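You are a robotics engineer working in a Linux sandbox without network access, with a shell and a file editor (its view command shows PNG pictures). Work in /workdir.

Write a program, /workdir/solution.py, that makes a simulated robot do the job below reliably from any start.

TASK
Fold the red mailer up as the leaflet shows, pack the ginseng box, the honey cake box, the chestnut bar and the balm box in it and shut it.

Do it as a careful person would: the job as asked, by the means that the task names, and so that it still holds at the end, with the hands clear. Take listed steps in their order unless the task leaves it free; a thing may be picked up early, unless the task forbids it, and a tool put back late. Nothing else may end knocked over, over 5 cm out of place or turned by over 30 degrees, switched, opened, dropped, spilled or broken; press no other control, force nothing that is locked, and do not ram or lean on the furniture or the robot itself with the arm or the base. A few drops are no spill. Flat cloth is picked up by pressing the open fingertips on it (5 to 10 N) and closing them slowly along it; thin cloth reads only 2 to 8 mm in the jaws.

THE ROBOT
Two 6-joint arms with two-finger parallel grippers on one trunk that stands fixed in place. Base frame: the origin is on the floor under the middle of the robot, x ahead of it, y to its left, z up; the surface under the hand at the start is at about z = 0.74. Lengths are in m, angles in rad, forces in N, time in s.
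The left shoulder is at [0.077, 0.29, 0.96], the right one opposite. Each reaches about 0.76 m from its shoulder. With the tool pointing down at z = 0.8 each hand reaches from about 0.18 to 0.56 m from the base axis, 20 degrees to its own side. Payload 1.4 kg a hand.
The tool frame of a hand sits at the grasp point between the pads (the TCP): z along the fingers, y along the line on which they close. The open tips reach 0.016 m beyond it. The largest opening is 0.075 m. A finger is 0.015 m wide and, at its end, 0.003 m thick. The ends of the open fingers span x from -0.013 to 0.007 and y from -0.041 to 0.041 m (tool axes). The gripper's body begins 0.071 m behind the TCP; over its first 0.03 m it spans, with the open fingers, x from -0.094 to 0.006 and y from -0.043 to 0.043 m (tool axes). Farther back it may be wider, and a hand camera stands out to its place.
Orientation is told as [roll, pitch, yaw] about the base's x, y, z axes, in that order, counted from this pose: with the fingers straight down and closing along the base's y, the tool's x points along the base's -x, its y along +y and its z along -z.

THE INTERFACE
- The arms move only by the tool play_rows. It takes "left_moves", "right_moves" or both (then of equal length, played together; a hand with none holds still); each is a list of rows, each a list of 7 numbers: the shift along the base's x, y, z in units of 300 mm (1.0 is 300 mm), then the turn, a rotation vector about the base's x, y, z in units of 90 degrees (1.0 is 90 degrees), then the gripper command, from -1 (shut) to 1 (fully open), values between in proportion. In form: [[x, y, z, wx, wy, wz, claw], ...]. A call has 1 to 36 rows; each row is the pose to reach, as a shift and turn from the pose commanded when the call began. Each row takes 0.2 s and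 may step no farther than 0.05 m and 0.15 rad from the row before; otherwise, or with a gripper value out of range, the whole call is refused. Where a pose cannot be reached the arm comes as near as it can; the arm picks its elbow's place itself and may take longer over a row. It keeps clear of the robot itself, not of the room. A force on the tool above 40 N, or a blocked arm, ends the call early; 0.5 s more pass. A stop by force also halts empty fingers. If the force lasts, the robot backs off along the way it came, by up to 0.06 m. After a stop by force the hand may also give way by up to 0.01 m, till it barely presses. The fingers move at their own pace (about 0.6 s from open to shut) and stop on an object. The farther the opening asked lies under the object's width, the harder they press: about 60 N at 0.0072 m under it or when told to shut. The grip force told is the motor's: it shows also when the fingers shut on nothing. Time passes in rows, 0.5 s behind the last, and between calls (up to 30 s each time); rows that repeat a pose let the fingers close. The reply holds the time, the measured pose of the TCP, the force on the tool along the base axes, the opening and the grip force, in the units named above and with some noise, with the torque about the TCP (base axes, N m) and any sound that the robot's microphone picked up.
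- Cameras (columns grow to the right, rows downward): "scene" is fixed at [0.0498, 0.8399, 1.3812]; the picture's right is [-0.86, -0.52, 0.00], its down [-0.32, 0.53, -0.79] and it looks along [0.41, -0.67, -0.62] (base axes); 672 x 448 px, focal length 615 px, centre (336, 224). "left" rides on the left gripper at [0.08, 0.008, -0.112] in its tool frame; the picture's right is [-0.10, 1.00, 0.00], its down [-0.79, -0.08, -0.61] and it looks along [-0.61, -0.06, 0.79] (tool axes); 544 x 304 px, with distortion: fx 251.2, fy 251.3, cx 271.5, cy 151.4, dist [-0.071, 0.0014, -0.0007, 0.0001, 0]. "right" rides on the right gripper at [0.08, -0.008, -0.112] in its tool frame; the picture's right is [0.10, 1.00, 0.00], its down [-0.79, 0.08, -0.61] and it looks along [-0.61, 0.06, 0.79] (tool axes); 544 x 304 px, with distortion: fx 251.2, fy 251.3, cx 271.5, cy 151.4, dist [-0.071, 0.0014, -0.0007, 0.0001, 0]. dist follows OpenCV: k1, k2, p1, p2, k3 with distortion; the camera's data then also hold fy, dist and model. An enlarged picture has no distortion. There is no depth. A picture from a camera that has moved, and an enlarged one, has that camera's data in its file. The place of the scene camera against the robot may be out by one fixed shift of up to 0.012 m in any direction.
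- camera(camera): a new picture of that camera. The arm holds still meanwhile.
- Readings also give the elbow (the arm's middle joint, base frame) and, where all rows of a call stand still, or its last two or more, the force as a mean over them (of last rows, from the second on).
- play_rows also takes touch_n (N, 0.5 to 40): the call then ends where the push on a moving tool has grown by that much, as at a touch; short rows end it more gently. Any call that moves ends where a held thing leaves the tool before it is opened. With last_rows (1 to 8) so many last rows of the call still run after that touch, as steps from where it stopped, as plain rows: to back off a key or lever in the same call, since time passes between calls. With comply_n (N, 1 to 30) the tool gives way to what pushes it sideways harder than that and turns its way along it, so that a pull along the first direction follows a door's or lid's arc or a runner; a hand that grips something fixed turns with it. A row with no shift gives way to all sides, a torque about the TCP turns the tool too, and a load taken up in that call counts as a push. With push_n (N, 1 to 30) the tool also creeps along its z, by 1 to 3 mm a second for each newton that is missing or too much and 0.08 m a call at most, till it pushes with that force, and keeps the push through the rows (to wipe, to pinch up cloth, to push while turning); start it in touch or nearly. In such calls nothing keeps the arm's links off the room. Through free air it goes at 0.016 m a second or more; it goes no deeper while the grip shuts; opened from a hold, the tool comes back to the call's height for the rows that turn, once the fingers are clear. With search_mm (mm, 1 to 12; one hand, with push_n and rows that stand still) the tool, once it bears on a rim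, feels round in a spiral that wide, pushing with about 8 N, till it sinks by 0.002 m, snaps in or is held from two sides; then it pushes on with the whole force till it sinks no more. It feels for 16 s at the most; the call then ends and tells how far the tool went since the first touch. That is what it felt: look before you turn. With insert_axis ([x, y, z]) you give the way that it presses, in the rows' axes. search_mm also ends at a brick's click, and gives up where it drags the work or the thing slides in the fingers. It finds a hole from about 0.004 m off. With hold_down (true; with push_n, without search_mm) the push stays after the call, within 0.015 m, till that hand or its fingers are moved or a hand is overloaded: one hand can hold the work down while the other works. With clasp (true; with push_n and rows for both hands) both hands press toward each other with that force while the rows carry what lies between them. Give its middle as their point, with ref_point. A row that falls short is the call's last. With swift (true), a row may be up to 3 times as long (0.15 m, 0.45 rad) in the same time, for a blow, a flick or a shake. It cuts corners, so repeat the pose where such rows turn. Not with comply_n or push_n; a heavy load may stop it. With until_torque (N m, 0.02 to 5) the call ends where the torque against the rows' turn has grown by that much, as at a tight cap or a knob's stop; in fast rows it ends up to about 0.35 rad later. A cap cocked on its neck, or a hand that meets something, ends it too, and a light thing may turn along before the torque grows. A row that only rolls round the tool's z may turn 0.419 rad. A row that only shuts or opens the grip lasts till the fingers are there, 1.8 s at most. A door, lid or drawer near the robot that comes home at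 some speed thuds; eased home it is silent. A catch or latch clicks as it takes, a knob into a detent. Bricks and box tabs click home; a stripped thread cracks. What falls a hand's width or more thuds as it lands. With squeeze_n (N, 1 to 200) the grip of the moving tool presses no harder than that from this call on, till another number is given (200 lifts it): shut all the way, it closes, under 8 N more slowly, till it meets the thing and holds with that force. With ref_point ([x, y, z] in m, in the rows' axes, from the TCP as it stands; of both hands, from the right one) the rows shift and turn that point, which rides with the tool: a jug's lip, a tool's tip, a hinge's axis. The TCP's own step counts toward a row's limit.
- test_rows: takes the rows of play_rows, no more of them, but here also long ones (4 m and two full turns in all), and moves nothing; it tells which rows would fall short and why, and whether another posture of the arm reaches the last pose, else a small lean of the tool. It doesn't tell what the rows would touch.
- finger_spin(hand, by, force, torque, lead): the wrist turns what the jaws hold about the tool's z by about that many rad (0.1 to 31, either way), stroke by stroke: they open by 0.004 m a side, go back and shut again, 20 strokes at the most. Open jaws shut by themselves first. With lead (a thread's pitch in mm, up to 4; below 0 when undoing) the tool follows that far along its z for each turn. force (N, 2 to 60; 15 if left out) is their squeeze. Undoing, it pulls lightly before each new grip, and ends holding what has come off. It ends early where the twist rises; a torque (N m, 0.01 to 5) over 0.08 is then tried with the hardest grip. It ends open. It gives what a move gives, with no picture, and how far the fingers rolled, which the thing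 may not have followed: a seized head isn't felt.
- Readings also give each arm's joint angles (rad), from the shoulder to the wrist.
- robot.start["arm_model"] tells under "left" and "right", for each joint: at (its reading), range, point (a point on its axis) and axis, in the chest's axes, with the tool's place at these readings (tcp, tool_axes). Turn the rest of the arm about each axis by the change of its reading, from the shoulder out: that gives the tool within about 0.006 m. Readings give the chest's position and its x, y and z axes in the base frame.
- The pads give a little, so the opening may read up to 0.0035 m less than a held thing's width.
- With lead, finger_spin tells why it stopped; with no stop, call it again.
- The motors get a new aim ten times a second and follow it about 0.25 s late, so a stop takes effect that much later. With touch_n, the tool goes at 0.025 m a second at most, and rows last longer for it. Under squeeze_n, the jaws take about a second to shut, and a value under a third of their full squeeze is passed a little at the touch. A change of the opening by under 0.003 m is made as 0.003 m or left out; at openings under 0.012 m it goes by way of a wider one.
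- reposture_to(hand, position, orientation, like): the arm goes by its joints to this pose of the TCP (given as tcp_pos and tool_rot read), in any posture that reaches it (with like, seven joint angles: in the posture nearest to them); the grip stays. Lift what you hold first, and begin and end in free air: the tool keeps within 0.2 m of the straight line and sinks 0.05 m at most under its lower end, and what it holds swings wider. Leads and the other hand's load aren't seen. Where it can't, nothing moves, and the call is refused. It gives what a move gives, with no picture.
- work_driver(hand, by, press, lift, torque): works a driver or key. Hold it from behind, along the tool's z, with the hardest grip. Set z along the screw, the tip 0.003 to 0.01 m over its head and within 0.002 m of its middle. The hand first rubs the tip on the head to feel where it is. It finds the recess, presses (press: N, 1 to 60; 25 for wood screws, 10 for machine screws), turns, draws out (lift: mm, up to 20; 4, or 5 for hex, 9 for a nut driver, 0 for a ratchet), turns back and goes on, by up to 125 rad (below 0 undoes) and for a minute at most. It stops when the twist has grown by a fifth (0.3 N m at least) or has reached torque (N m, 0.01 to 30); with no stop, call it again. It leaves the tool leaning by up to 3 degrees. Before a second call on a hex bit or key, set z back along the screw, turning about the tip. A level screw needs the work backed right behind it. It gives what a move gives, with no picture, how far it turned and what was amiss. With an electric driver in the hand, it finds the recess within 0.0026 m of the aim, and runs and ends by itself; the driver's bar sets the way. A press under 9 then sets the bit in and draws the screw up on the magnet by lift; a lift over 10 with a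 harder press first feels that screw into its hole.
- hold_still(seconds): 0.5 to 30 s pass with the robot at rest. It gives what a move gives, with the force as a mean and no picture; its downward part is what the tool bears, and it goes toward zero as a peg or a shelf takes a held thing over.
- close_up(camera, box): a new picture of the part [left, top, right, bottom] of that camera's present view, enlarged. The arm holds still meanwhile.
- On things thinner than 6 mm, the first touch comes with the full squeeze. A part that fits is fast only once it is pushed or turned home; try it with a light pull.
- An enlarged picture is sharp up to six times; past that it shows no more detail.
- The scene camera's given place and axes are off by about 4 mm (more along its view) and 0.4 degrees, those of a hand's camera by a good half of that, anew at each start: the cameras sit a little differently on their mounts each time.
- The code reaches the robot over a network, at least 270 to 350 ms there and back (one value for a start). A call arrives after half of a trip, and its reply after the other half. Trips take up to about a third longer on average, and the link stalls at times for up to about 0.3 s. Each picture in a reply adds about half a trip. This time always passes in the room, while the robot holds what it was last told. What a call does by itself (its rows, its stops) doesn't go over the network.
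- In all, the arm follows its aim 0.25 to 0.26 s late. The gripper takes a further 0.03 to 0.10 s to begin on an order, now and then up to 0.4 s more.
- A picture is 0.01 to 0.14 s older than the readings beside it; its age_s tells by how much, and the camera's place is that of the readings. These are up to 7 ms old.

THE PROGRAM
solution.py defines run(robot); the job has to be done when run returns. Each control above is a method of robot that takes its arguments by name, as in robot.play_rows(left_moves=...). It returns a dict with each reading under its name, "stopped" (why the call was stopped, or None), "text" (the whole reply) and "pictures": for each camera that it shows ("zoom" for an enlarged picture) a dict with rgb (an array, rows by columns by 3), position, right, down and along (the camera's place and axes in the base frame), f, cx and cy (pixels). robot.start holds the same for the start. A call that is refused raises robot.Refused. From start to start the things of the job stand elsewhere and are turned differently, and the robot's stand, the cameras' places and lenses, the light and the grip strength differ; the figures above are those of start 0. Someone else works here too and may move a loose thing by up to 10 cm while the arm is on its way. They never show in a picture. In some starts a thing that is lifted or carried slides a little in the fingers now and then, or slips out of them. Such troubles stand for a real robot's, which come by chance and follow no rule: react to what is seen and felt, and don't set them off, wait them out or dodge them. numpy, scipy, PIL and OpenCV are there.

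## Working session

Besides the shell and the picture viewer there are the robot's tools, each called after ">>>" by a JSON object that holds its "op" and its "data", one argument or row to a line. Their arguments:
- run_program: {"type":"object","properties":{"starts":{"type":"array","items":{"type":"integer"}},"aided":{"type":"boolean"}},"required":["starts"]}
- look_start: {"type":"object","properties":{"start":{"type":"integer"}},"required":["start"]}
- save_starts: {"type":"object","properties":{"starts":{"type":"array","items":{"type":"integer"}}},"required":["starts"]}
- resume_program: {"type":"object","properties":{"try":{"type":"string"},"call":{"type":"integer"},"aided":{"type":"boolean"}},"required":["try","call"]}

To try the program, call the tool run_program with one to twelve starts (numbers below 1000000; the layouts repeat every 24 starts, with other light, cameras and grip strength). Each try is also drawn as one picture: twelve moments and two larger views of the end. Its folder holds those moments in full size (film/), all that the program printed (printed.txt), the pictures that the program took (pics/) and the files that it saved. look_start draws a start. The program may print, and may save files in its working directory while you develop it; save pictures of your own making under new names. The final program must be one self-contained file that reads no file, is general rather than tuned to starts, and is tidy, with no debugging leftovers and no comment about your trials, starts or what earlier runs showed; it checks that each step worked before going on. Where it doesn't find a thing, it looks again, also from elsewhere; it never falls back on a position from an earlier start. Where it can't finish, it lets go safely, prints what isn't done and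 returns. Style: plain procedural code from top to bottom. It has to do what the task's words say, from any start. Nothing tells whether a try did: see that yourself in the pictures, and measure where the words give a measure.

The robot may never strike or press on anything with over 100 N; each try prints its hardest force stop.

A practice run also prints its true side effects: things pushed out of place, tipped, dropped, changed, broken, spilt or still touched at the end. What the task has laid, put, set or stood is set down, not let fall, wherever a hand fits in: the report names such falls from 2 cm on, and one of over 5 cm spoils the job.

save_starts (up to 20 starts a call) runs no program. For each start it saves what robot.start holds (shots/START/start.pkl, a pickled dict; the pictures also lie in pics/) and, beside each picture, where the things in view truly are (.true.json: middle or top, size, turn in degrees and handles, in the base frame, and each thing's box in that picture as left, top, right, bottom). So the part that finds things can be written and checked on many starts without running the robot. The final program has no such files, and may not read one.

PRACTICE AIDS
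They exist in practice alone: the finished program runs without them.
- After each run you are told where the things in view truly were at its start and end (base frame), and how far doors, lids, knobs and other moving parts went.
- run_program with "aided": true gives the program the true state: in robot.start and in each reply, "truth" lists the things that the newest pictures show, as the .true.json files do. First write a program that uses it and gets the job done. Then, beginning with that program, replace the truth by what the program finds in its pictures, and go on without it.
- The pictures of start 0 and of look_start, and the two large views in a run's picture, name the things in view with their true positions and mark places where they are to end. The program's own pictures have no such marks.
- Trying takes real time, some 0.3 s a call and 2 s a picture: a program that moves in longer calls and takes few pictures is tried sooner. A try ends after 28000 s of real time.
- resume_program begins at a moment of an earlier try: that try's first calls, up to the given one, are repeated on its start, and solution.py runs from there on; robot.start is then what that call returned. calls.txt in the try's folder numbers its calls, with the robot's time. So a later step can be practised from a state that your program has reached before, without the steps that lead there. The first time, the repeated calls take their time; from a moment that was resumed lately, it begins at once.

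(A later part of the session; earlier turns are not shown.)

```bash
cd /workdir && cat src/30_fold.py
```

```text
# ---------------------------------------------------------------- folding

def press_on(hand, spot, axes, newtons=20, approach=50):
    travel(**{hand: [at((*spot, approach), axes, 0), at((*spot, 16), axes)]})
    touch_down(hand)
    push(hand, (0, 0, -newtons))


def has_card(hand):
    return 1.5 < S.gap[hand] < 5


def front_edge(angle, along, axes, level, gap=0, ahead=0):
    """The aim with which the left hand bears, with some newtons along the card, on the front edge of the blank as it rises about its back crease."""
    across, radius = 1.4 * min(angle / 12, 1), 196 - ahead
    force = (0, along * cos(angle) + across * sin(angle), across * cos(angle) - along * sin(angle))
    return strained('left', at((-50, 63.5 - radius * cos(angle), level + radius * sin(angle)), axes, gap, -1), force)


def loosen_front(highest):
    """Draws the held blank against the left fingertips, which lift its front edge by friction, so that it stays off the table."""
    level = touch_down('left', 2.5)
    go('left', by((0, 0, -7), 'left'))
    push('right', (0, 0, -9))
    go('right', by((0, -42, 0), 'right'), step=5, rest=1)
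    push('right', (0, -4, -23))
    S.origin = world((0, tip('left')[1] + 132.5, 0))
    dbg('held', *HANDS)

    def edge(angle, along, level=level, ahead=0):
        return front_edge(angle, along, leaning('left', 0, -1 - angle / 2, 90), level, 0, ahead)

    go('left', edge(0, 8, level - 7), step=12)
    go('left', *[edge(angle, 8) for angle in (2, 4, *np.linspace(7, highest, 7))], step=6, rest=10)
    dbg('lifted', 'left')
    go('left', edge(16, 7), edge(10, 7), edge(4, 5), edge(4, 0, ahead=-15), step=12)
    dbg('down', 'left')


def prise_up_front(highest):
    """Holds the blank down, scoops its front edge up so that it bends at the back crease, and pinches that edge."""
    hook, hold, scoop = leaning('left', 0, -1, 90), leaning('right', 24, -12, -70), leaning('left', 0, 24, 90)
    travel(left=[at((-50, -150, 70), hook, 0), at((-50, -143, 16), hook)], right=[at((30, 114, 70), hold, 0), at((30, 114, 16), hold)])
    touch_down('right')
    if world((-50, -138, 0))[0] > S.table[0]:
        loosen_front(highest)
        go('left', at((-50, -146, 40), scoop, 45, -1), at((-50, -140, 14), scoop, 75, -1))
        level = touch_down('left', 2.5, finger=-1)
        go('left', front_edge(0, 5, scoop, level + 1, 75), step=12, rest=1)
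    else:
        push('right', (0, -4, -23))
        go('left', at((-50, -146, 40), scoop, 45, -1), *[at((-50, v, z), scoop, 75, -1) for v, z in ((-146, 14), (-146, -9), (-126, -9))], step=20)
        level = 0

    def edge(angle, along, ahead, gap=75):
        return front_edge(angle, along, leaning('left', max(0, angle - 50) / 2, 24, 90), level, gap, ahead)

    go('left', *[edge(angle, 5, 0) for angle in (1, 2, 4, 7, 10)], step=6)
    dbg('10', 'left')
    go('left', *[edge(angle, 3, 4 + angle / 5) for angle in (20, 30, 40, 50, 60, 70, 78, 85)], step=12)
    dbg('85', *HANDS)
    wait(10)
    go('left', *[edge(angle, 0, 22) for angle in (72, 60, 48)], step=20)
    go('left', edge(48, 0, 22, 35), edge(48, 0, 22, 0), step=8, rest=3)
    dbg('pinched', 'left')
    lift_off('right', height=60)
    return has_card('left')


def raise_front():
    """Stands the pinched front wall up and folds it on, so that it springs back upright."""
    u, upright, holding, (x, y, yaw) = -50, leaning('left', 6, 0, 90), leaning('right', 32, 0, 10), S.places['walls']
    travel(right=[at((215, 110, 135), holding)])
    set_frame(x, S.origin[1], yaw)
    go('left', at((u, -55, 95), leaning('left', 3, 12, 90)), at((u, -66.5, 60), upright), step=15)
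    set_frame(x, y, yaw)
    go('left', at((u, -66.5, 58), upright), step=15)
    dbg('upright', 'left')
    grip = touch_down('left', 4, depth=10)
    S.origin = world((tip('left') - (u, -66.5, 0)) * (1, 1, 0))
    travel(right=[at((140, 50, 90), holding)])
    press_on('right', (77, 18), holding)

    def arc(angle, gap, radius=47):
        point = (u, -66.5 - radius * cos(angle) - 1.5 * sin(angle), 1.5 + radius * sin(angle) - 1.5 * cos(angle))
        return at(point, upright, gap, -1)

    go('left', strained('left', arc(90, 12, grip), (0, 3, 0)), rest=1)
    dbg('opened', *HANDS)
    follow('left', [arc(92, 30), *[arc(angle, 55) for angle in (98, 106, 114, 122, 129, 135, 135)]], step=12)
    push('left', (0, 3, -13), rounds=3)
    wait(20)
    dbg('flat', *HANDS)
    lift_off('left', height=12)
    go('left', at((u, -70, 52), upright, 55, -1), at((u, -66.5, 52), upright), at((u, -66.5, 100), upright), step=20)
    aside = leaning('left', 20, 0, -55)
    travel(left=[at((-165, -20, 100), aside, 0)])
    S.folds.update(front=82, back=35, lid=0)
    look('front', 'back')
    press_on('left', (-163, -20), aside, approach=100)
    lift_off('right', height=60)


def raise_back():
    """Turns the lid over like a page, so that the back wall springs back upright."""

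    def page(angle, radius, u=78, out=50, behind=8):
        point = (u, 66.5 + radius * cos(angle) + behind * sin(angle), radius * sin(angle) - behind * cos(angle))
        return at(point, leaning('right', out, 0, 0), 0)

    travel(right=[at((200, 90, 110), page(0, 0, out=56)[1], 0), page(15, 130, 200, 56)])
    go('right', page(13, 130, out=56), step=25)
    dbg('under', *HANDS)
    go('right', page(25, 148, out=56), page(40, 160, out=56), page(55, 160, out=56), page(70, 150, out=54), page(85, 135),
       page(100, 125), page(116, 115), page(128, 105), step=20)
    dbg('pass2', 'right')
    follow('right', [page(132, 88), page(135, 72), page(137, 62), page(137, 62)], step=20)
    push('right', (0, -3, -11), rounds=3)
    wait(20)
    dbg('pressed', *HANDS)
    lift_off('right', height=12)
    go('right', *[page(angle, 100, 85) for angle in (125, 110, 95, 78)], page(72, 115, 190), at((200, 0, 160), page(0, 0)[1]), step=25)
    S.folds.update(back=82)
    look('front', 'back')


def raise_walls():
    for highest in (25, 30, 22, 25, 28):
        if prise_up_front(highest):
            break
        go('left', by((0, -40, 20), 'left', 40))
        match(high_pictures(HIGH_LOOKS[:1]) + [picture('scene')], ())
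    else:
        raise Failed('the front edge of the blank could not be lifted')
    raise_front()
    if S.folds['front'] < 60:
        raise Failed('the front wall does not stay up')
    for _ in range(3):
        raise_back()
        if S.folds['back'] > 70:
            lift_off('left', height=100)
            return
    raise Failed('the back wall does not stay up')


def front_grip(hand, z, gap=None):
    return at((SIDE[hand] * 62, -68, z), leaning(hand, 21, 0, 90), gap)


def pinch_front(hand, place=None):
    """Takes the front wall between the fingers, and slides the mailer by it to a place if one is given."""
    for _ in range(3):
        travel(**{hand: [front_grip(hand, 115, 50)]})
        if go(hand, front_grip(hand, 42), step=25) and jaws(hand, 0, rest=1, squeeze_n=200) and has_card(hand):
            break
        let_go_front(hand)
        look('front', 'back')
    else:
        raise Failed('the front wall could not be gripped')
    if place is not None and np.abs((frame() - place) / (0.005, 0.005, 2)).max() > 1:
        set_frame(*place)
        go(hand, front_grip(hand, 44), step=15, swing=0.08, rest=1)


def hold_front(hand, place=None):
    pinch_front(hand, place)
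    touch_down(hand, 4, depth=20)
    push(hand, (0, 0, -14))


def let_go_front(hand):
    go(hand, (S.pos[hand], S.rot[hand], None), (None, None, 30), rest=1)
    go(hand, by((0, 0, 75), hand))


def tuck_ears(hand):
    """Sweeps both ears on one side round with a fingertip, so far that they spring back square to their walls."""
    side, holder = SIDE[hand], OTHER[hand]
    # For each angle of the back (1) and the front (-1) ear, how the hand leans so that only the fingertip touches it.
    leans = {1: {-30: (58, 20, 35), 0: (62, -2, 20), 30: (63, -4, 20), 55: (59, 18, 20), 80: (58, 30, 24), 95: (47, 28, 68),
                 110: (39, 26, 98), 160: (40, 32, 92)},
             -1: {-40: (18, 4, -70), 0: (18, 12, -70), 35: (22, 8, -70), 70: (25, 3, -70), 130: (25, -4, -70), 160: (25, -12, -70)}}

    def sweep(end, angle, radius=46, z=21, behind=7):
        point = (side * (105 + radius * cos(angle) + behind * sin(angle)), end * (67.5 - radius * sin(angle) + behind * cos(angle)), z)
        lean = [np.interp(angle, list(leans[end]), values) for values in zip(*leans[end].values())]
        return at(point, leaning(hand, *lean), 0)

    travel(**{hand: [at((side * 205, 0, 110), sweep(1, 35)[1], 0)]})
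    press_on(holder, (-side * 55, -5), leaning(holder, 20, 12, 90), approach=110)
    look('front', 'back')
    low = sweep(1, -30)[1]
    go(hand, at((side * 210, 60, 70), low), at((side * 195, 106, 30), low), at((side * 152, 107, 22), low), step=30)
    for end in (1, -1):
        go(hand, *[sweep(end, angle) for angle in (0, 15, 30, 43, 55, 68, 80, 95, 110, 122)], step=10)
        dbg('120', hand)
        follow(hand, [sweep(end, angle) for angle in (140, 155, 158)], step=10)
        wait(8)
        dbg('ear', hand)
        go(hand, *[sweep(end, angle) for angle in (135, 110, 95, 80, 62)], step=20)
        if end == 1:
            go(hand, sweep(1, 55, z=80), sweep(-1, 30, z=95), sweep(-1, -40, z=85), sweep(-1, -40), step=30)
    go(hand, by((0, 0, 80), hand))
    lift_off(holder, height=110)
    S.folds.update({hand + ' front ear': 90, hand + ' back ear': 88, 'front': 77})
    look('front', 'back', hand + ' front ear', hand + ' back ear')


def fold_ears():
    pinch_front('left', S.places['ears'])
    let_go_front('left')
    for hand in HANDS:
        for _ in range(2):
            tuck_ears(hand)
            if min(S.folds[hand + ' front ear'], S.folds[hand + ' back ear']) > 55:
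                break
        else:
            raise Failed(f'the {hand} ears do not stay in')


def raised(hand, angle, radius=110, behind=6):
    """The waypoint from which a fingertip props a side panel at an angle."""
    point = (SIDE[hand] * (108.3 + radius * cos(angle) + behind * sin(angle)), min(-15, angle - 45), radius * sin(angle) - behind * cos(angle))
    return at(point, leaning(hand, 50 - angle / 4, 10 + angle / 6, 0), 0)


def crease_side(hand):
    """Tilts the mailer by its front wall, slips a fingertip under one side panel and bends the panel, so that it stays off the table."""
    side, holder, scoop = SIDE[hand], OTHER[hand], leaning(hand, 50, 10, 0)
    for height in (98, 108):
        travel(**{hand: [at((side * 262, -45, 110), scoop, 0)]})
        pinch_front(holder, S.places['sides'])
        go(holder, front_grip(holder, height), step=15)
        go(hand, at((side * 262, -45, 16), scoop), at((side * 222, -45, 11), scoop), step=25)
        dbg('under', *HANDS)
        go(holder, front_grip(holder, 48), step=15)
        touch_down(holder, 4, depth=20)
        push(holder, (0, 0, -14))
        go(hand, *[raised(hand, angle) for angle in (15, 30, 45, 60, 75, 88)], step=15)
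        dbg('raised', *HANDS)
        go(hand, raised(hand, 60), raised(hand, 30, 120), raised(hand, 25, 160), raised(hand, 50, 170), step=30)
        let_go_front(holder)
        S.folds.update({hand + ' outer': 38, hand + ' top': 2, hand + ' inner': 2, 'front': 83})
        look('back', hand + ' outer')
        if S.folds[hand + ' outer'] > 25:
            return
    raise Failed(f'the {hand} side wall could not be lifted')


def lid_at(z):
    """The v of the upright lid at a height."""
    return 67 + 63 / tan(S.folds['back']) + (z - 64) / tan(S.folds['back'] + S.folds['lid'])


def right_back_wall(hand):
    """Nudges the lid forward by its wing, till the back ears stand on the base."""
    side, axes = SIDE[hand], leaning(hand, 50, 20, 0)
    for forward in (69, 65, 60):
        behind = max(lid_at(130) + 28, 115)
        go(hand, *[at((side * u, v, 130), axes, 0) for u, v in ((205, 40), (185, behind), (138, behind))])
        go(hand, at((side * 138, forward, 130), axes), step=12, rest=8)
        go(hand, at((side * 138, 105, 130), axes), step=10)
        go(hand, at((side * 190, 105, 130), axes), at((side * 225, 20, 130), axes))
        look('back')
        if S.folds['back'] > 81:
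            return
    raise Failed('the back wall does not stand upright')


def clear_wing(hand):
    """Bends a wing of the lid a little backward, out of the way of the side panel."""
    side, axes = SIDE[hand], leaning(hand, 50, 25, 0)
    go(hand, at((side * 205, 15, 135), axes, 0), at((side * 138, 20, 135), axes))
    go(hand, at((side * 138, 95, 135), axes), step=12, rest=8)
    dbg('wing back', hand)
    go(hand, at((side * 138, 30, 135), axes), at((side * 225, 15, 135), axes), step=30)


def stand_side(hand):
    """Props a side panel upright, past the wing of the lid."""
    for _ in range(3):
        go(hand, raised(hand, 22, 160), raised(hand, 22))
        go(hand, *[raised(hand, angle) for angle in (45, 60, 72, 80)], step=20, rest=1)
        dbg('raised', *HANDS)
        if abs(lag(hand)[0]) < 9:
            return go(hand, raised(hand, 88))
        go(hand, raised(hand, 60), raised(hand, 30, 120), raised(hand, 25, 160), raised(hand, 50, 170), step=30)
        clear_wing(hand)
    raise Failed(f'the {hand} side panel does not get past the lid')


def roll_side(hand):
    """Rolls the inner half of a propped side panel over the ears, and squeezes it against the outer half."""
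    side = SIDE[hand]

    def rolled(angle, out, gap=75, radius=46, behind=6):
        point = (side * (108.3 - radius * sin(angle) + behind * cos(angle)), min(22, angle / 2 - 12), 64.5 + radius * cos(angle) + behind * sin(angle))
        return at(point, leaning(hand, out, min(50, 25 + angle * 0.4), 0), gap, side)

    def astride(inner, gap, z):
        return at((side * (inner + gap / 2), 22, z), leaning(hand, 0, 50, 0), gap)

    go(hand, rolled(3, 24, 0), *[rolled(3, 22, gap) for gap in (15, 30, 45, 60, 75)], step=12)
    go(hand, *[rolled(angle, 22 - angle / 4) for angle in (12, 30, 50, 68, 82)], step=12)
    dbg('rolled', hand)
    go(hand, astride(62, 75, 60), astride(64, 75, 46), step=6, rest=1)
    go(hand, astride(66, 60, 44), astride(68, 46, 40), astride(74, 39, 32), astride(80, 33, 24), step=4, rest=1)
    dbg('deep', hand)
    for z in (21, 19, 19, 22, 17):
        go(hand, astride(90, 21, z), astride(97, 14, z), rest=1)
        go(hand, astride(105, 0, z), rest=6, squeeze_n=200)
        dbg('shut', hand)
        if S.gap[hand] < 11:
            return
    raise Failed(f'the {hand} inner wall does not go round')


def press_tabs(hand):
    """Bears on a rolled wall with the palm while the jaws move its tabs to and fro over their slots; True if they clicked."""
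    clicks = S.clicks
    jaws(hand, 13, rest=2)
    go(hand, by((0, 0, -22), hand), step=3, touch_n=6)
    for squeeze in (20, 35, 12, 60, 25):
        push(hand, (0, 0, -16), where=PALM)
        dbg('pressed', hand)
        if S.clicks > clicks:
            break
        for newtons in (squeeze, 9, 5):
            jaws(hand, 0, rest=3, squeeze_n=newtons)
        dbg('eased', hand)
        jaws(hand, 12.5, rest=2, squeeze_n=200)
    push(hand, (0, 0, -19), where=PALM)
    dbg('home', *HANDS)
    lift_off(hand, height=8)
    jaws(hand, 34, rest=1)
    go(hand, by((0, -5, 75), hand), step=25)
    return S.clicks > clicks


def fold_sides():
    for hand in reversed(HANDS):
        crease_side(hand)
    for hand, make_way in zip(HANDS, (right_back_wall, clear_wing)):
        travel(**{hand: [at((SIDE[hand] * 225, 0, 135), leaning(hand, 50, 12, 0), 0)]})
        hold_front(OTHER[hand])
        make_way(hand)
        stand_side(hand)
        roll_side(hand)
        clicked = press_tabs(hand)
        let_go_front(OTHER[hand])
        S.folds.update({hand + ' outer': 90, hand + ' top': 90, hand + ' inner': 90, 'front': 88, 'back': 88})
        look('back', hand + ' outer')
        if not clicked or S.folds[hand + ' outer'] < 78:
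            raise Failed(f'the {hand} side wall did not lock')
```

```bash
cd /workdir && cat src/28_ready.py src/40_pack.py
```

```text
# ---------------------------------------------------------------- getting to know the place

HIGH_LOOKS = (0.34, 0.16, 0), (0.41, 0.36, 0), (0.33, 0.52, 80), (0.24, 0.40, 0)
LOW_LOOKS = ((130, -40, 170, 0, 0, 0), (130, -15, 80, 0, 25, 0), (130, -68, 80, 21, 0, 90),
             (130, 20, 80, 40, 30, 92), (200, -40, 80, 48, 10, 0), (160, -60, 80, 22, 8, -70))


def high_pictures(looks, hands=HANDS):
    views = []
    for x, y, roll in looks:
        travel(**{hand: [(np.array([x, -SIDE[hand] * y, 0.96]), yawed(SIDE[hand] * roll) @ DOWN, 75)] for hand in hands})
        views += [picture(camera) for camera in hands + (('scene',) if y > 0.38 else ())]
    return views


def low_pictures(looks):
    """Pictures of the flat blank from postures like those in which the hands will work."""
    place, views = frame(), []
    set_frame(0.38, np.clip(place[1], -0.1, 0.03), -90)
    for u, v, z, *lean in looks:
        travel(**{hand: [at((SIDE[hand] * u, v, z), leaning(hand, *lean), 75)] for hand in HANDS})
        views += [picture(hand) for hand in HANDS]
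    set_frame(*place)
    return views


def survey():
    """Finds the blank, learns the errors of the arms and cameras from it, and finds the table and the items."""
    views = high_pictures(HIGH_LOOKS)
    if find_blank(views) < 0.4:
        views += high_pictures([(x - 0.05, y + 0.04, roll + 30) for x, y, roll in HIGH_LOOKS])
        if find_blank(views) < 0.3:
            raise Failed('the flat red mailer was not found')
    views += low_pictures(LOW_LOOKS)
    calibrate(views)
    find_table(views)
    shares = table_map(views)
    for name in SIZES:
        score, S.items[name] = spot_item(name, shares)
        if score < 0.2:
            search_for(name)


# ---------------------------------------------------------------- handling the items

def hand_for(name):
    return 'left' if S.items[name][1] > S.origin[1] else 'right'


def apart(one, other, period=360):
    """The difference between two angles, the short way round."""
    return (one - other + period / 2) % period - period / 2


def distance(one, other):
    """How far apart two places are."""
    return np.hypot(one[0] - other[0], one[1] - other[1])


def search_for(name):
    """Looks over the whole table for an item."""
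    views = high_pictures(HIGH_LOOKS[1:] + ((0.42, 0.3, -50),))
    score, place = spot_item(name, table_map(views))
    if score < 0.2:
        raise Failed(f'the {name} was not found')
    S.items[name] = place


def sight(name):
    """Finds an item's exact place from close by, from one side after another."""
    eyes = []
    for attempt in range(7):
        if attempt == 3:
            search_for(name)
        hand, (x, y, yaw), stances = hand_for(name), S.items[name], []
        for twist in range(0, 360, 30):
            for lean in (-12, 0, 14, 28):
                for tilt in (-15, 0, 15):
                    axes = over((x, y, yaw + twist), 0, lean, tilt)[1]
                    position = (x, y, TABLE + 0.018) - axes @ (-0.035, 0, 0.135)
                    eye = position + axes @ (0.08, 0, -0.112)
                    merit = (min(slack(hand, position, axes), 18) * 5 + min([0.13] + [np.linalg.norm(eye - seen) for seen in eyes]) * 500
                             - abs(apart(twist, 0, 180)) / 3 - abs(apart(yaw + twist, 180 + 20 * SIDE[hand])) / 10 - abs(lean) / 2 - abs(tilt))
                    stances.append((merit, position, axes, eye))
        _, position, axes, eye = max(stances, key=lambda stance: stance[0])
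        go(hand, (position, axes, 75), rest=1)
        view = picture(hand)
        score, rough = spot_item(name, table_map([view]))
        moved = score > 0.2 and distance(rough, S.items[name]) > 0.035
        step, place = fit_item(name, view, rough if score > 0.45 else S.items[name])
        dbg_item(name, score, step, place)
        agreed = score > 0.55 and distance(place, rough) < 0.01 and abs(apart(place[2], rough[2], 180)) < 12
        if score > 0.12 and step > (0.13 if agreed else 0.24) and distance(place, S.items[name]) < 0.035:
            S.items[name] = place
            return
        S.items[name], eyes = (rough, []) if moved else (S.items[name], eyes + [eye])
    raise Failed(f'the {name} was not seen clearly')


def footprint(name, place):
    """Points all over the underside of an item at a place."""
    length, width, _ = np.divide(SIZES[name], 2000)
    points = np.stack(np.meshgrid(np.linspace(-length, length, 7), np.linspace(-width, width, 3), [TABLE]), -1).reshape(-1, 3)
    return points @ yawed(place[2]).T + (*place[:2], 0)


def packing_grip(hand, place):
    """From which of its ends an item is best taken for packing, and the slack of that grip."""
    grips = [place + (0, 0, flip) for flip in (0, 180)]
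    slacks = [min(slack(hand, *over(grip, z, 28)) for z in (0, 70)) for grip in grips]
    best = np.argmax([min(free, 15) - abs(apart(grip[2], 180)) / 90 for grip, free in zip(grips, slacks)])
    return grips[best], slacks[best]


def take(name, place, lean, tilt=0, spare=22):
    """Grips an item by its long sides, low down; False, with the hand lifted and open again, if that failed."""
    hand, width = hand_for(name), SIZES[name][1]
    twisted = abs(apart(place[2], S.items[name][2], 180)) > 5
    gap = min(75, width + spare + 12 * twisted)
    arrived = go(hand, over(place, 70, lean, tilt, gap), over(place, 34, lean, tilt), rest=1)
    if arrived and touch_down(hand, depth=-8) < 12 + gap / 2 * abs(sin(tilt)):
        go(hand, by((0, 0, 2 if tilt else 4), hand))
        jaws(hand, 0, squeeze_n=15, rest=3)
        dbg('gripped', hand)
        if -6 < S.gap[hand] - width < 4 + 16 * twisted:
            return True
    release(hand, gap)
    return False


def release(hand, gap, height=70):
    go(hand, (S.pos[hand], S.rot[hand], gap), rest=2, squeeze_n=200)
    go(hand, by((0, 0, 25), hand), step=12)
    go(hand, by((0, 0, height - 25), hand))


def parking_plan(name, free):
    """Chooses a grip, and a place with room around it from which the item is easily packed."""
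    hand, start = hand_for(name), S.items[name]
    free = free.copy()
    for other in S.items.keys() - {name}:
        for point in footprint(other, S.items[other]):
            free = np.minimum(free, np.linalg.norm(GROUND - point, axis=-1) * 1000 - 22).astype(np.float32)
    grips = [(start + (0, 0, flip + twist), lean, tilt, abs(twist) / 2 + abs(tilt) / 2 + abs(lean - 14) / 14)
             for flip in (0, 180) for twist in (0, -25, 25, -40, 40) for lean in (-14, 0, 14, 28, 38, 46) for tilt in (0, -12, 12)]
    grips.sort(key=lambda grip: grip[3] - 2 * min(10, *(slack(hand, *over(grip[0], z, *grip[1:3])) for z in (0, 70))))
    cells, goals = GROUND[::3, ::3][(free > 12)[::3, ::3] & (SIDE[hand] * (GROUND[::3, ::3, 1] - S.origin[1]) < 0)], []
    for turned in range(-75, 76, 15):
        spaces = sample(free, as_cells(footprint(name, (0, 0, start[2] + turned)) + cells[:, None])).min(1)
        costs = np.linalg.norm(cells[:, :2] - start[:2], axis=1) * 100 + abs(turned) / 15 - spaces.clip(None, 14) * 3
        goals += [(cost, (*cell[:2], turned)) for cost, cell in zip(costs, cells)]
    for place, lean, tilt, _ in grips[:4]:
        for _, (x, y, turned) in sorted(goals)[:600]:
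            goal = np.array([x, y, place[2] + turned])
            if (packing_grip(hand, np.array([x, y, start[2] + turned]))[1] > 16
                    and min(slack(hand, *over(stop, 15, lean, tilt)) for stop in (goal, (goal + place) / 2)) > 6):
                return place, goal, lean, tilt
    raise Failed(f'there is no room for the {name}')


def set_aside(name, free):
    """Moves an item till it lies where there is room (free, in mm for each cell of the table) and the hand can take it."""
    for attempt in range(5):
        sight(name)
        hand, start = hand_for(name), S.items[name]
        if sample(free, as_cells(footprint(name, start))).min() > 2 and packing_grip(hand, start)[1] > 5:
            return
        place, goal, lean, tilt = parking_plan(name, free)
        dbg_plan(name, place, goal, lean, tilt)
        if take(name, place, lean, tilt, spare=22 - 10 * (attempt % 2)):
            level = tip(hand)[2]
            if go(hand, *[over(stop, level + up, lean, tilt) for stop, up in ((place, 24), (goal, 24), (goal, 6))], step=30, carrying=True):
                touch_down(hand, 2.5, depth=level - 12)
            S.items[name] = np.array([*(S.pos[hand] + TIP * S.rot[hand][:, 2])[:2], start[2] + goal[2] - place[2]])
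            release(hand, S.gap[hand] + 20 if S.gap[hand] > 20 else 75)
    raise Failed(f'the {name} could not be moved aside')


# ---------------------------------------------------------------- making room and laying the blank straight

CENTRE = np.array([0, 0.055, 0])      # the middle of the flat blank's area


def clear_place(place, margin, nearest=0, folds=None):
    """The place closest to a given one, and no nearer to the robot than a limit, where the mailer keeps off the furniture."""
    rim = np.vstack([RIMS[name][::3] @ axes.T + shift for name, (axes, shift) in panel_poses(folds or {}).items()])
    rim = rim @ yawed(place[2]).T / 1000 + (*place[:2], TABLE)
    shifts = np.array([(x, y, 0) for x in np.arange(0, -0.12, -0.005) for y in np.arange(0, -0.2, -0.005) if x == 0 or place[0] + x >= nearest])
    return place + shifts[(np.minimum(room(rim + shifts[:, None]).min(1), margin) * 10 - np.linalg.norm(shifts, axis=1)).argmax()]


def way_to(goal):
    """The places through which the flat blank is slid."""
    ends = [np.array([*(yawed(yaw) @ CENTRE + (x, y, 0))[:2], yaw]) for x, y, yaw in (frame(), goal)]
    ends[0][2] = goal[2] + apart(ends[0][2], goal[2])
    count = int(max(distance(*ends) / 0.03, abs(ends[1][2] - ends[0][2]) / 8)) + 2
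    return [clear_place(stop - yawed(stop[2]) @ CENTRE, 0.015) for stop in np.linspace(*ends, count)[1:]]


def choose_places():
    """Where the mailer is to be for each part of the job, so that it stays on the table and within the arms' range."""
    near = S.table[0]
    prising, walls = max(0.42, near + 0.155) if near < 0.3 else max(0.4, near + 0.088), max(0.378, near + 0.07)
    S.places = {'prising': clear_place(np.array([prising, -0.02, -102]), 0.022, prising - 0.022 * (near < 0.24)),
                'walls': clear_place(np.array([walls, -0.02, -100]), 0.012, walls, {'back': 25}), 'ears': (max(0.366, near + 0.05), -0.01, -86),
                'sides': (max(0.376, near + 0.085), -0.01, -88), 'lid': (max(0.372, near + 0.085), 0.01, -94)}


def free_space(areas):
    """For each cell of the table, its distance (mm) from the table's edges and from polygons around the mailer's places."""
    free = on_table(GROUND, 0.008) & (room(GROUND) > 0.035)
    for place, polygons in areas:
        free &= ~covered(GROUND, 0, place, polygons)
    return cv2.distanceTransform(free.astype(np.uint8), cv2.DIST_L2, 5) * CELL * 1000


def make_room():
    """Moves aside the items that lie in the way of the blank or of the hands that fold it."""
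    flat = [*outlines({}).values(), rectangle(120, 340)]
    areas = [(place, flat) for place in (frame(), *way_to(S.places['prising']), S.places['walls'])]
    areas += [(S.places['walls'], [rectangle(255, 235) + (127, 117)])]
    areas += [(S.places[part], [rectangle(580, 100) - (0, 40), rectangle(500, 270)]) for part in ('ears', 'sides')]
    free = free_space(areas)
    for name in sorted(SIZES, key=lambda name: -abs(S.items[name][1])):
        if sample(free, as_cells(footprint(name, S.items[name]))).min() < 22:
            set_aside(name, free)


def slide_blank(way):
    """Slides the flat blank through some places, under the fingertips of both hands."""
    spots = np.array([(u, v, 0) for u in range(-220, 221, 20) for v in range(-100, 281, 20)])
    spots = spots[covered(world(spots[:, None] + np.c_[rectangle(36, 36), np.zeros(4)])).all(1)]
    tracks = np.array([spots @ yawed(yaw).T / 1000 + (x, y, 0) for x, y, yaw in (frame(), *way)])

    def above(hand, point, z):
        return over((*point[:2], 180 + 25 * SIDE[hand]), z, 10, 0, 0)

    checks = (0, 90), (0, 0), (len(way) // 2, 0), (-1, 0), (-1, 50)
    slacks = [np.min([[slack(hand, *above(hand, point, z)) for point in tracks[i]] for i, z in checks], 0) for hand in HANDS]
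    spacing = (tracks[:, :, None, 1] - tracks[:, None, :, 1]).min(0) * 1000
    inland = (tracks[..., 0].min(0) - S.table[0]) * 1000
    merit = np.minimum(np.minimum(slacks[0], inland)[:, None], np.minimum(np.minimum(slacks[1], inland), spacing - 195)).clip(None, 25)
    chosen = dict(zip(HANDS, np.unravel_index((merit - np.abs(spacing - 240) / 100).argmax(), merit.shape)))
    dbg_plan('slide', spots[chosen['left']], spots[chosen['right']], merit.max(), len(way))
    travel(**{hand: [above(hand, tracks[0, i], z) for z in (90, 16)] for hand, i in chosen.items()})
    level = {hand: touch_down(hand) - 2 for hand in HANDS}
    press = dict(step=8, push_n=7, insert_axis=[0, 0, -1])
    move(**{hand: [above(hand, point, level[hand]) for point in tracks[[0, 0, *range(len(tracks))], i]] for hand, i in chosen.items()}, **press)
    dbg('dragged', *HANDS)
    move(**{hand: [by(lag(hand) * (1, 1, 0), hand)] for hand in HANDS}, **press)
    dbg('more', *HANDS)
    lift_off(*HANDS, height=60)
    for hand in HANDS:
        aim_here(hand)
    set_frame(*way[-1])


def lay_straight():
    """Brings the flat blank to the place where its folding begins."""
    goal = S.places['prising']
    for _ in range(7):
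        match(high_pictures(HIGH_LOOKS[:1]) + [picture('scene')], ())
        dbg_look('blank')
        if distance(frame(), goal) < 0.016 and abs(apart(frame()[2], goal[2])) < 4 and frame()[0] > goal[0] - 0.008:
            calibrate(low_pictures(LOW_LOOKS[1:4]), (0.004, 0.004, 1))
            return
        slide_blank([place for place in way_to(goal) if abs(apart(place[2], frame()[2])) < 50])
    raise Failed('the blank could not be laid straight')


# ---------------------------------------------------------------- packing

# The items lie side by side across the base: u where each is lowered, u where it is left, and the tilt that clears the side wall.
SLOTS = {'honey cake box': (-14, -14, 0), 'ginseng box': (-69, -64, 13), 'balm box': (40, 32, 0), 'chestnut bar': (75, 68, -14)}


def stand_by(hand):
    """The waypoint beside the mailer from which a hand watches it."""
    return at((SIDE[hand] * 235, -20, 170), leaning(hand, 25, 0, 90), 75)


def is_inside(name, hand):
    """Looks down into the mailer for an item."""
    travel(**{hand: [at((SIDE[hand] * 60, -20, 140), leaning(hand, 0, 0, 90), 75)]})
    shares = table_map([picture(hand)], 0.021)
    inside = (np.abs(local(GROUND)[..., :2]) < (98, 62)).all(-1)
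    area = shares[name][inside].sum() * (CELL * 1000) ** 2 / np.prod(SIZES[name][:2])
    dbg_plan('inside', name, area, *[shares[other][inside].sum() * 16 / np.prod(SIZES[other][:2]) for other in SLOTS])
    return area > 0.1


def put_in(name, hand, place, highest):
    """Carries a gripped item to its slot and sets it down there, or takes it back if it comes to rest too high."""
    lowered, final, tilt = SLOTS[name]

    def inside(u, z, v=5, tilt=tilt):
        return at((u, v, z), turn(S.axes @ (0, np.radians(tilt), 0)) @ leaning(hand, 0, 28, 0))

    def carry(*path, step=35):
        return go(hand, *path, step=step, carrying=True) and S.gap[hand] > 25

    way = over(place, 30, 28), inside(SIDE[hand] * 205, 34, -30, 0), inside(SIDE[hand] * 175, 95, -32, 0), inside(lowered, 95, -25)
    if carry(*way, inside(lowered, 85)) and carry(inside(lowered, 40), step=20):
        dbg('carried', hand)
        level = touch_down(hand, depth=2)
        dbg('floor', hand)
        if level < highest:
            go(hand, inside(lowered, level + 2), inside(final, level + 1, tilt=tilt * 0.7), step=3, rest=1)
            jaws(hand, S.gap[hand] + 5, rest=2, squeeze_n=200)
            go(hand, inside(final, level + 22, tilt=tilt * 0.7), step=8)
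            go(hand, inside(final, 110, -10, tilt * 0.7))
            return
    if S.gap[hand] > 25 and carry(by((0, 0, max(0, 95 - tip(hand)[2])), hand), *way[2::-1]):
        touch_down(hand, 2.5, depth=-4)
    dbg('lost', hand)
    S.items[name] = np.array([*world(tip(hand))[:2], place[2]])
    release(hand, S.gap[hand] + 8, max(40, 110 - tip(hand)[2]))


def pack(name):
    for attempt in range(4):
        look('lid', 'left wing', 'right wing')
        set_aside(name, free_space([(frame(), [rectangle(330, 220)])]))
        hand = hand_for(name)
        place = packing_grip(hand, S.items[name])[0]
        if take(name, place, 28, spare=22 - 10 * (attempt % 2)):
            put_in(name, hand, place, 24 + 5 * attempt)
        packed = (np.abs(tip(hand)[:2]) < (130, 90)).all() and is_inside(name, hand)
        dbg_items()
        travel(**{hand: [stand_by(hand)]})
        if packed:
            del S.items[name]
            return
    raise Failed(f'the {name} could not be packed')


def pack_all():
    travel(**{hand: [by((0, -20, 45), hand), stand_by(hand)] for hand in HANDS})
    for name in SLOTS:
        pack(name)
```

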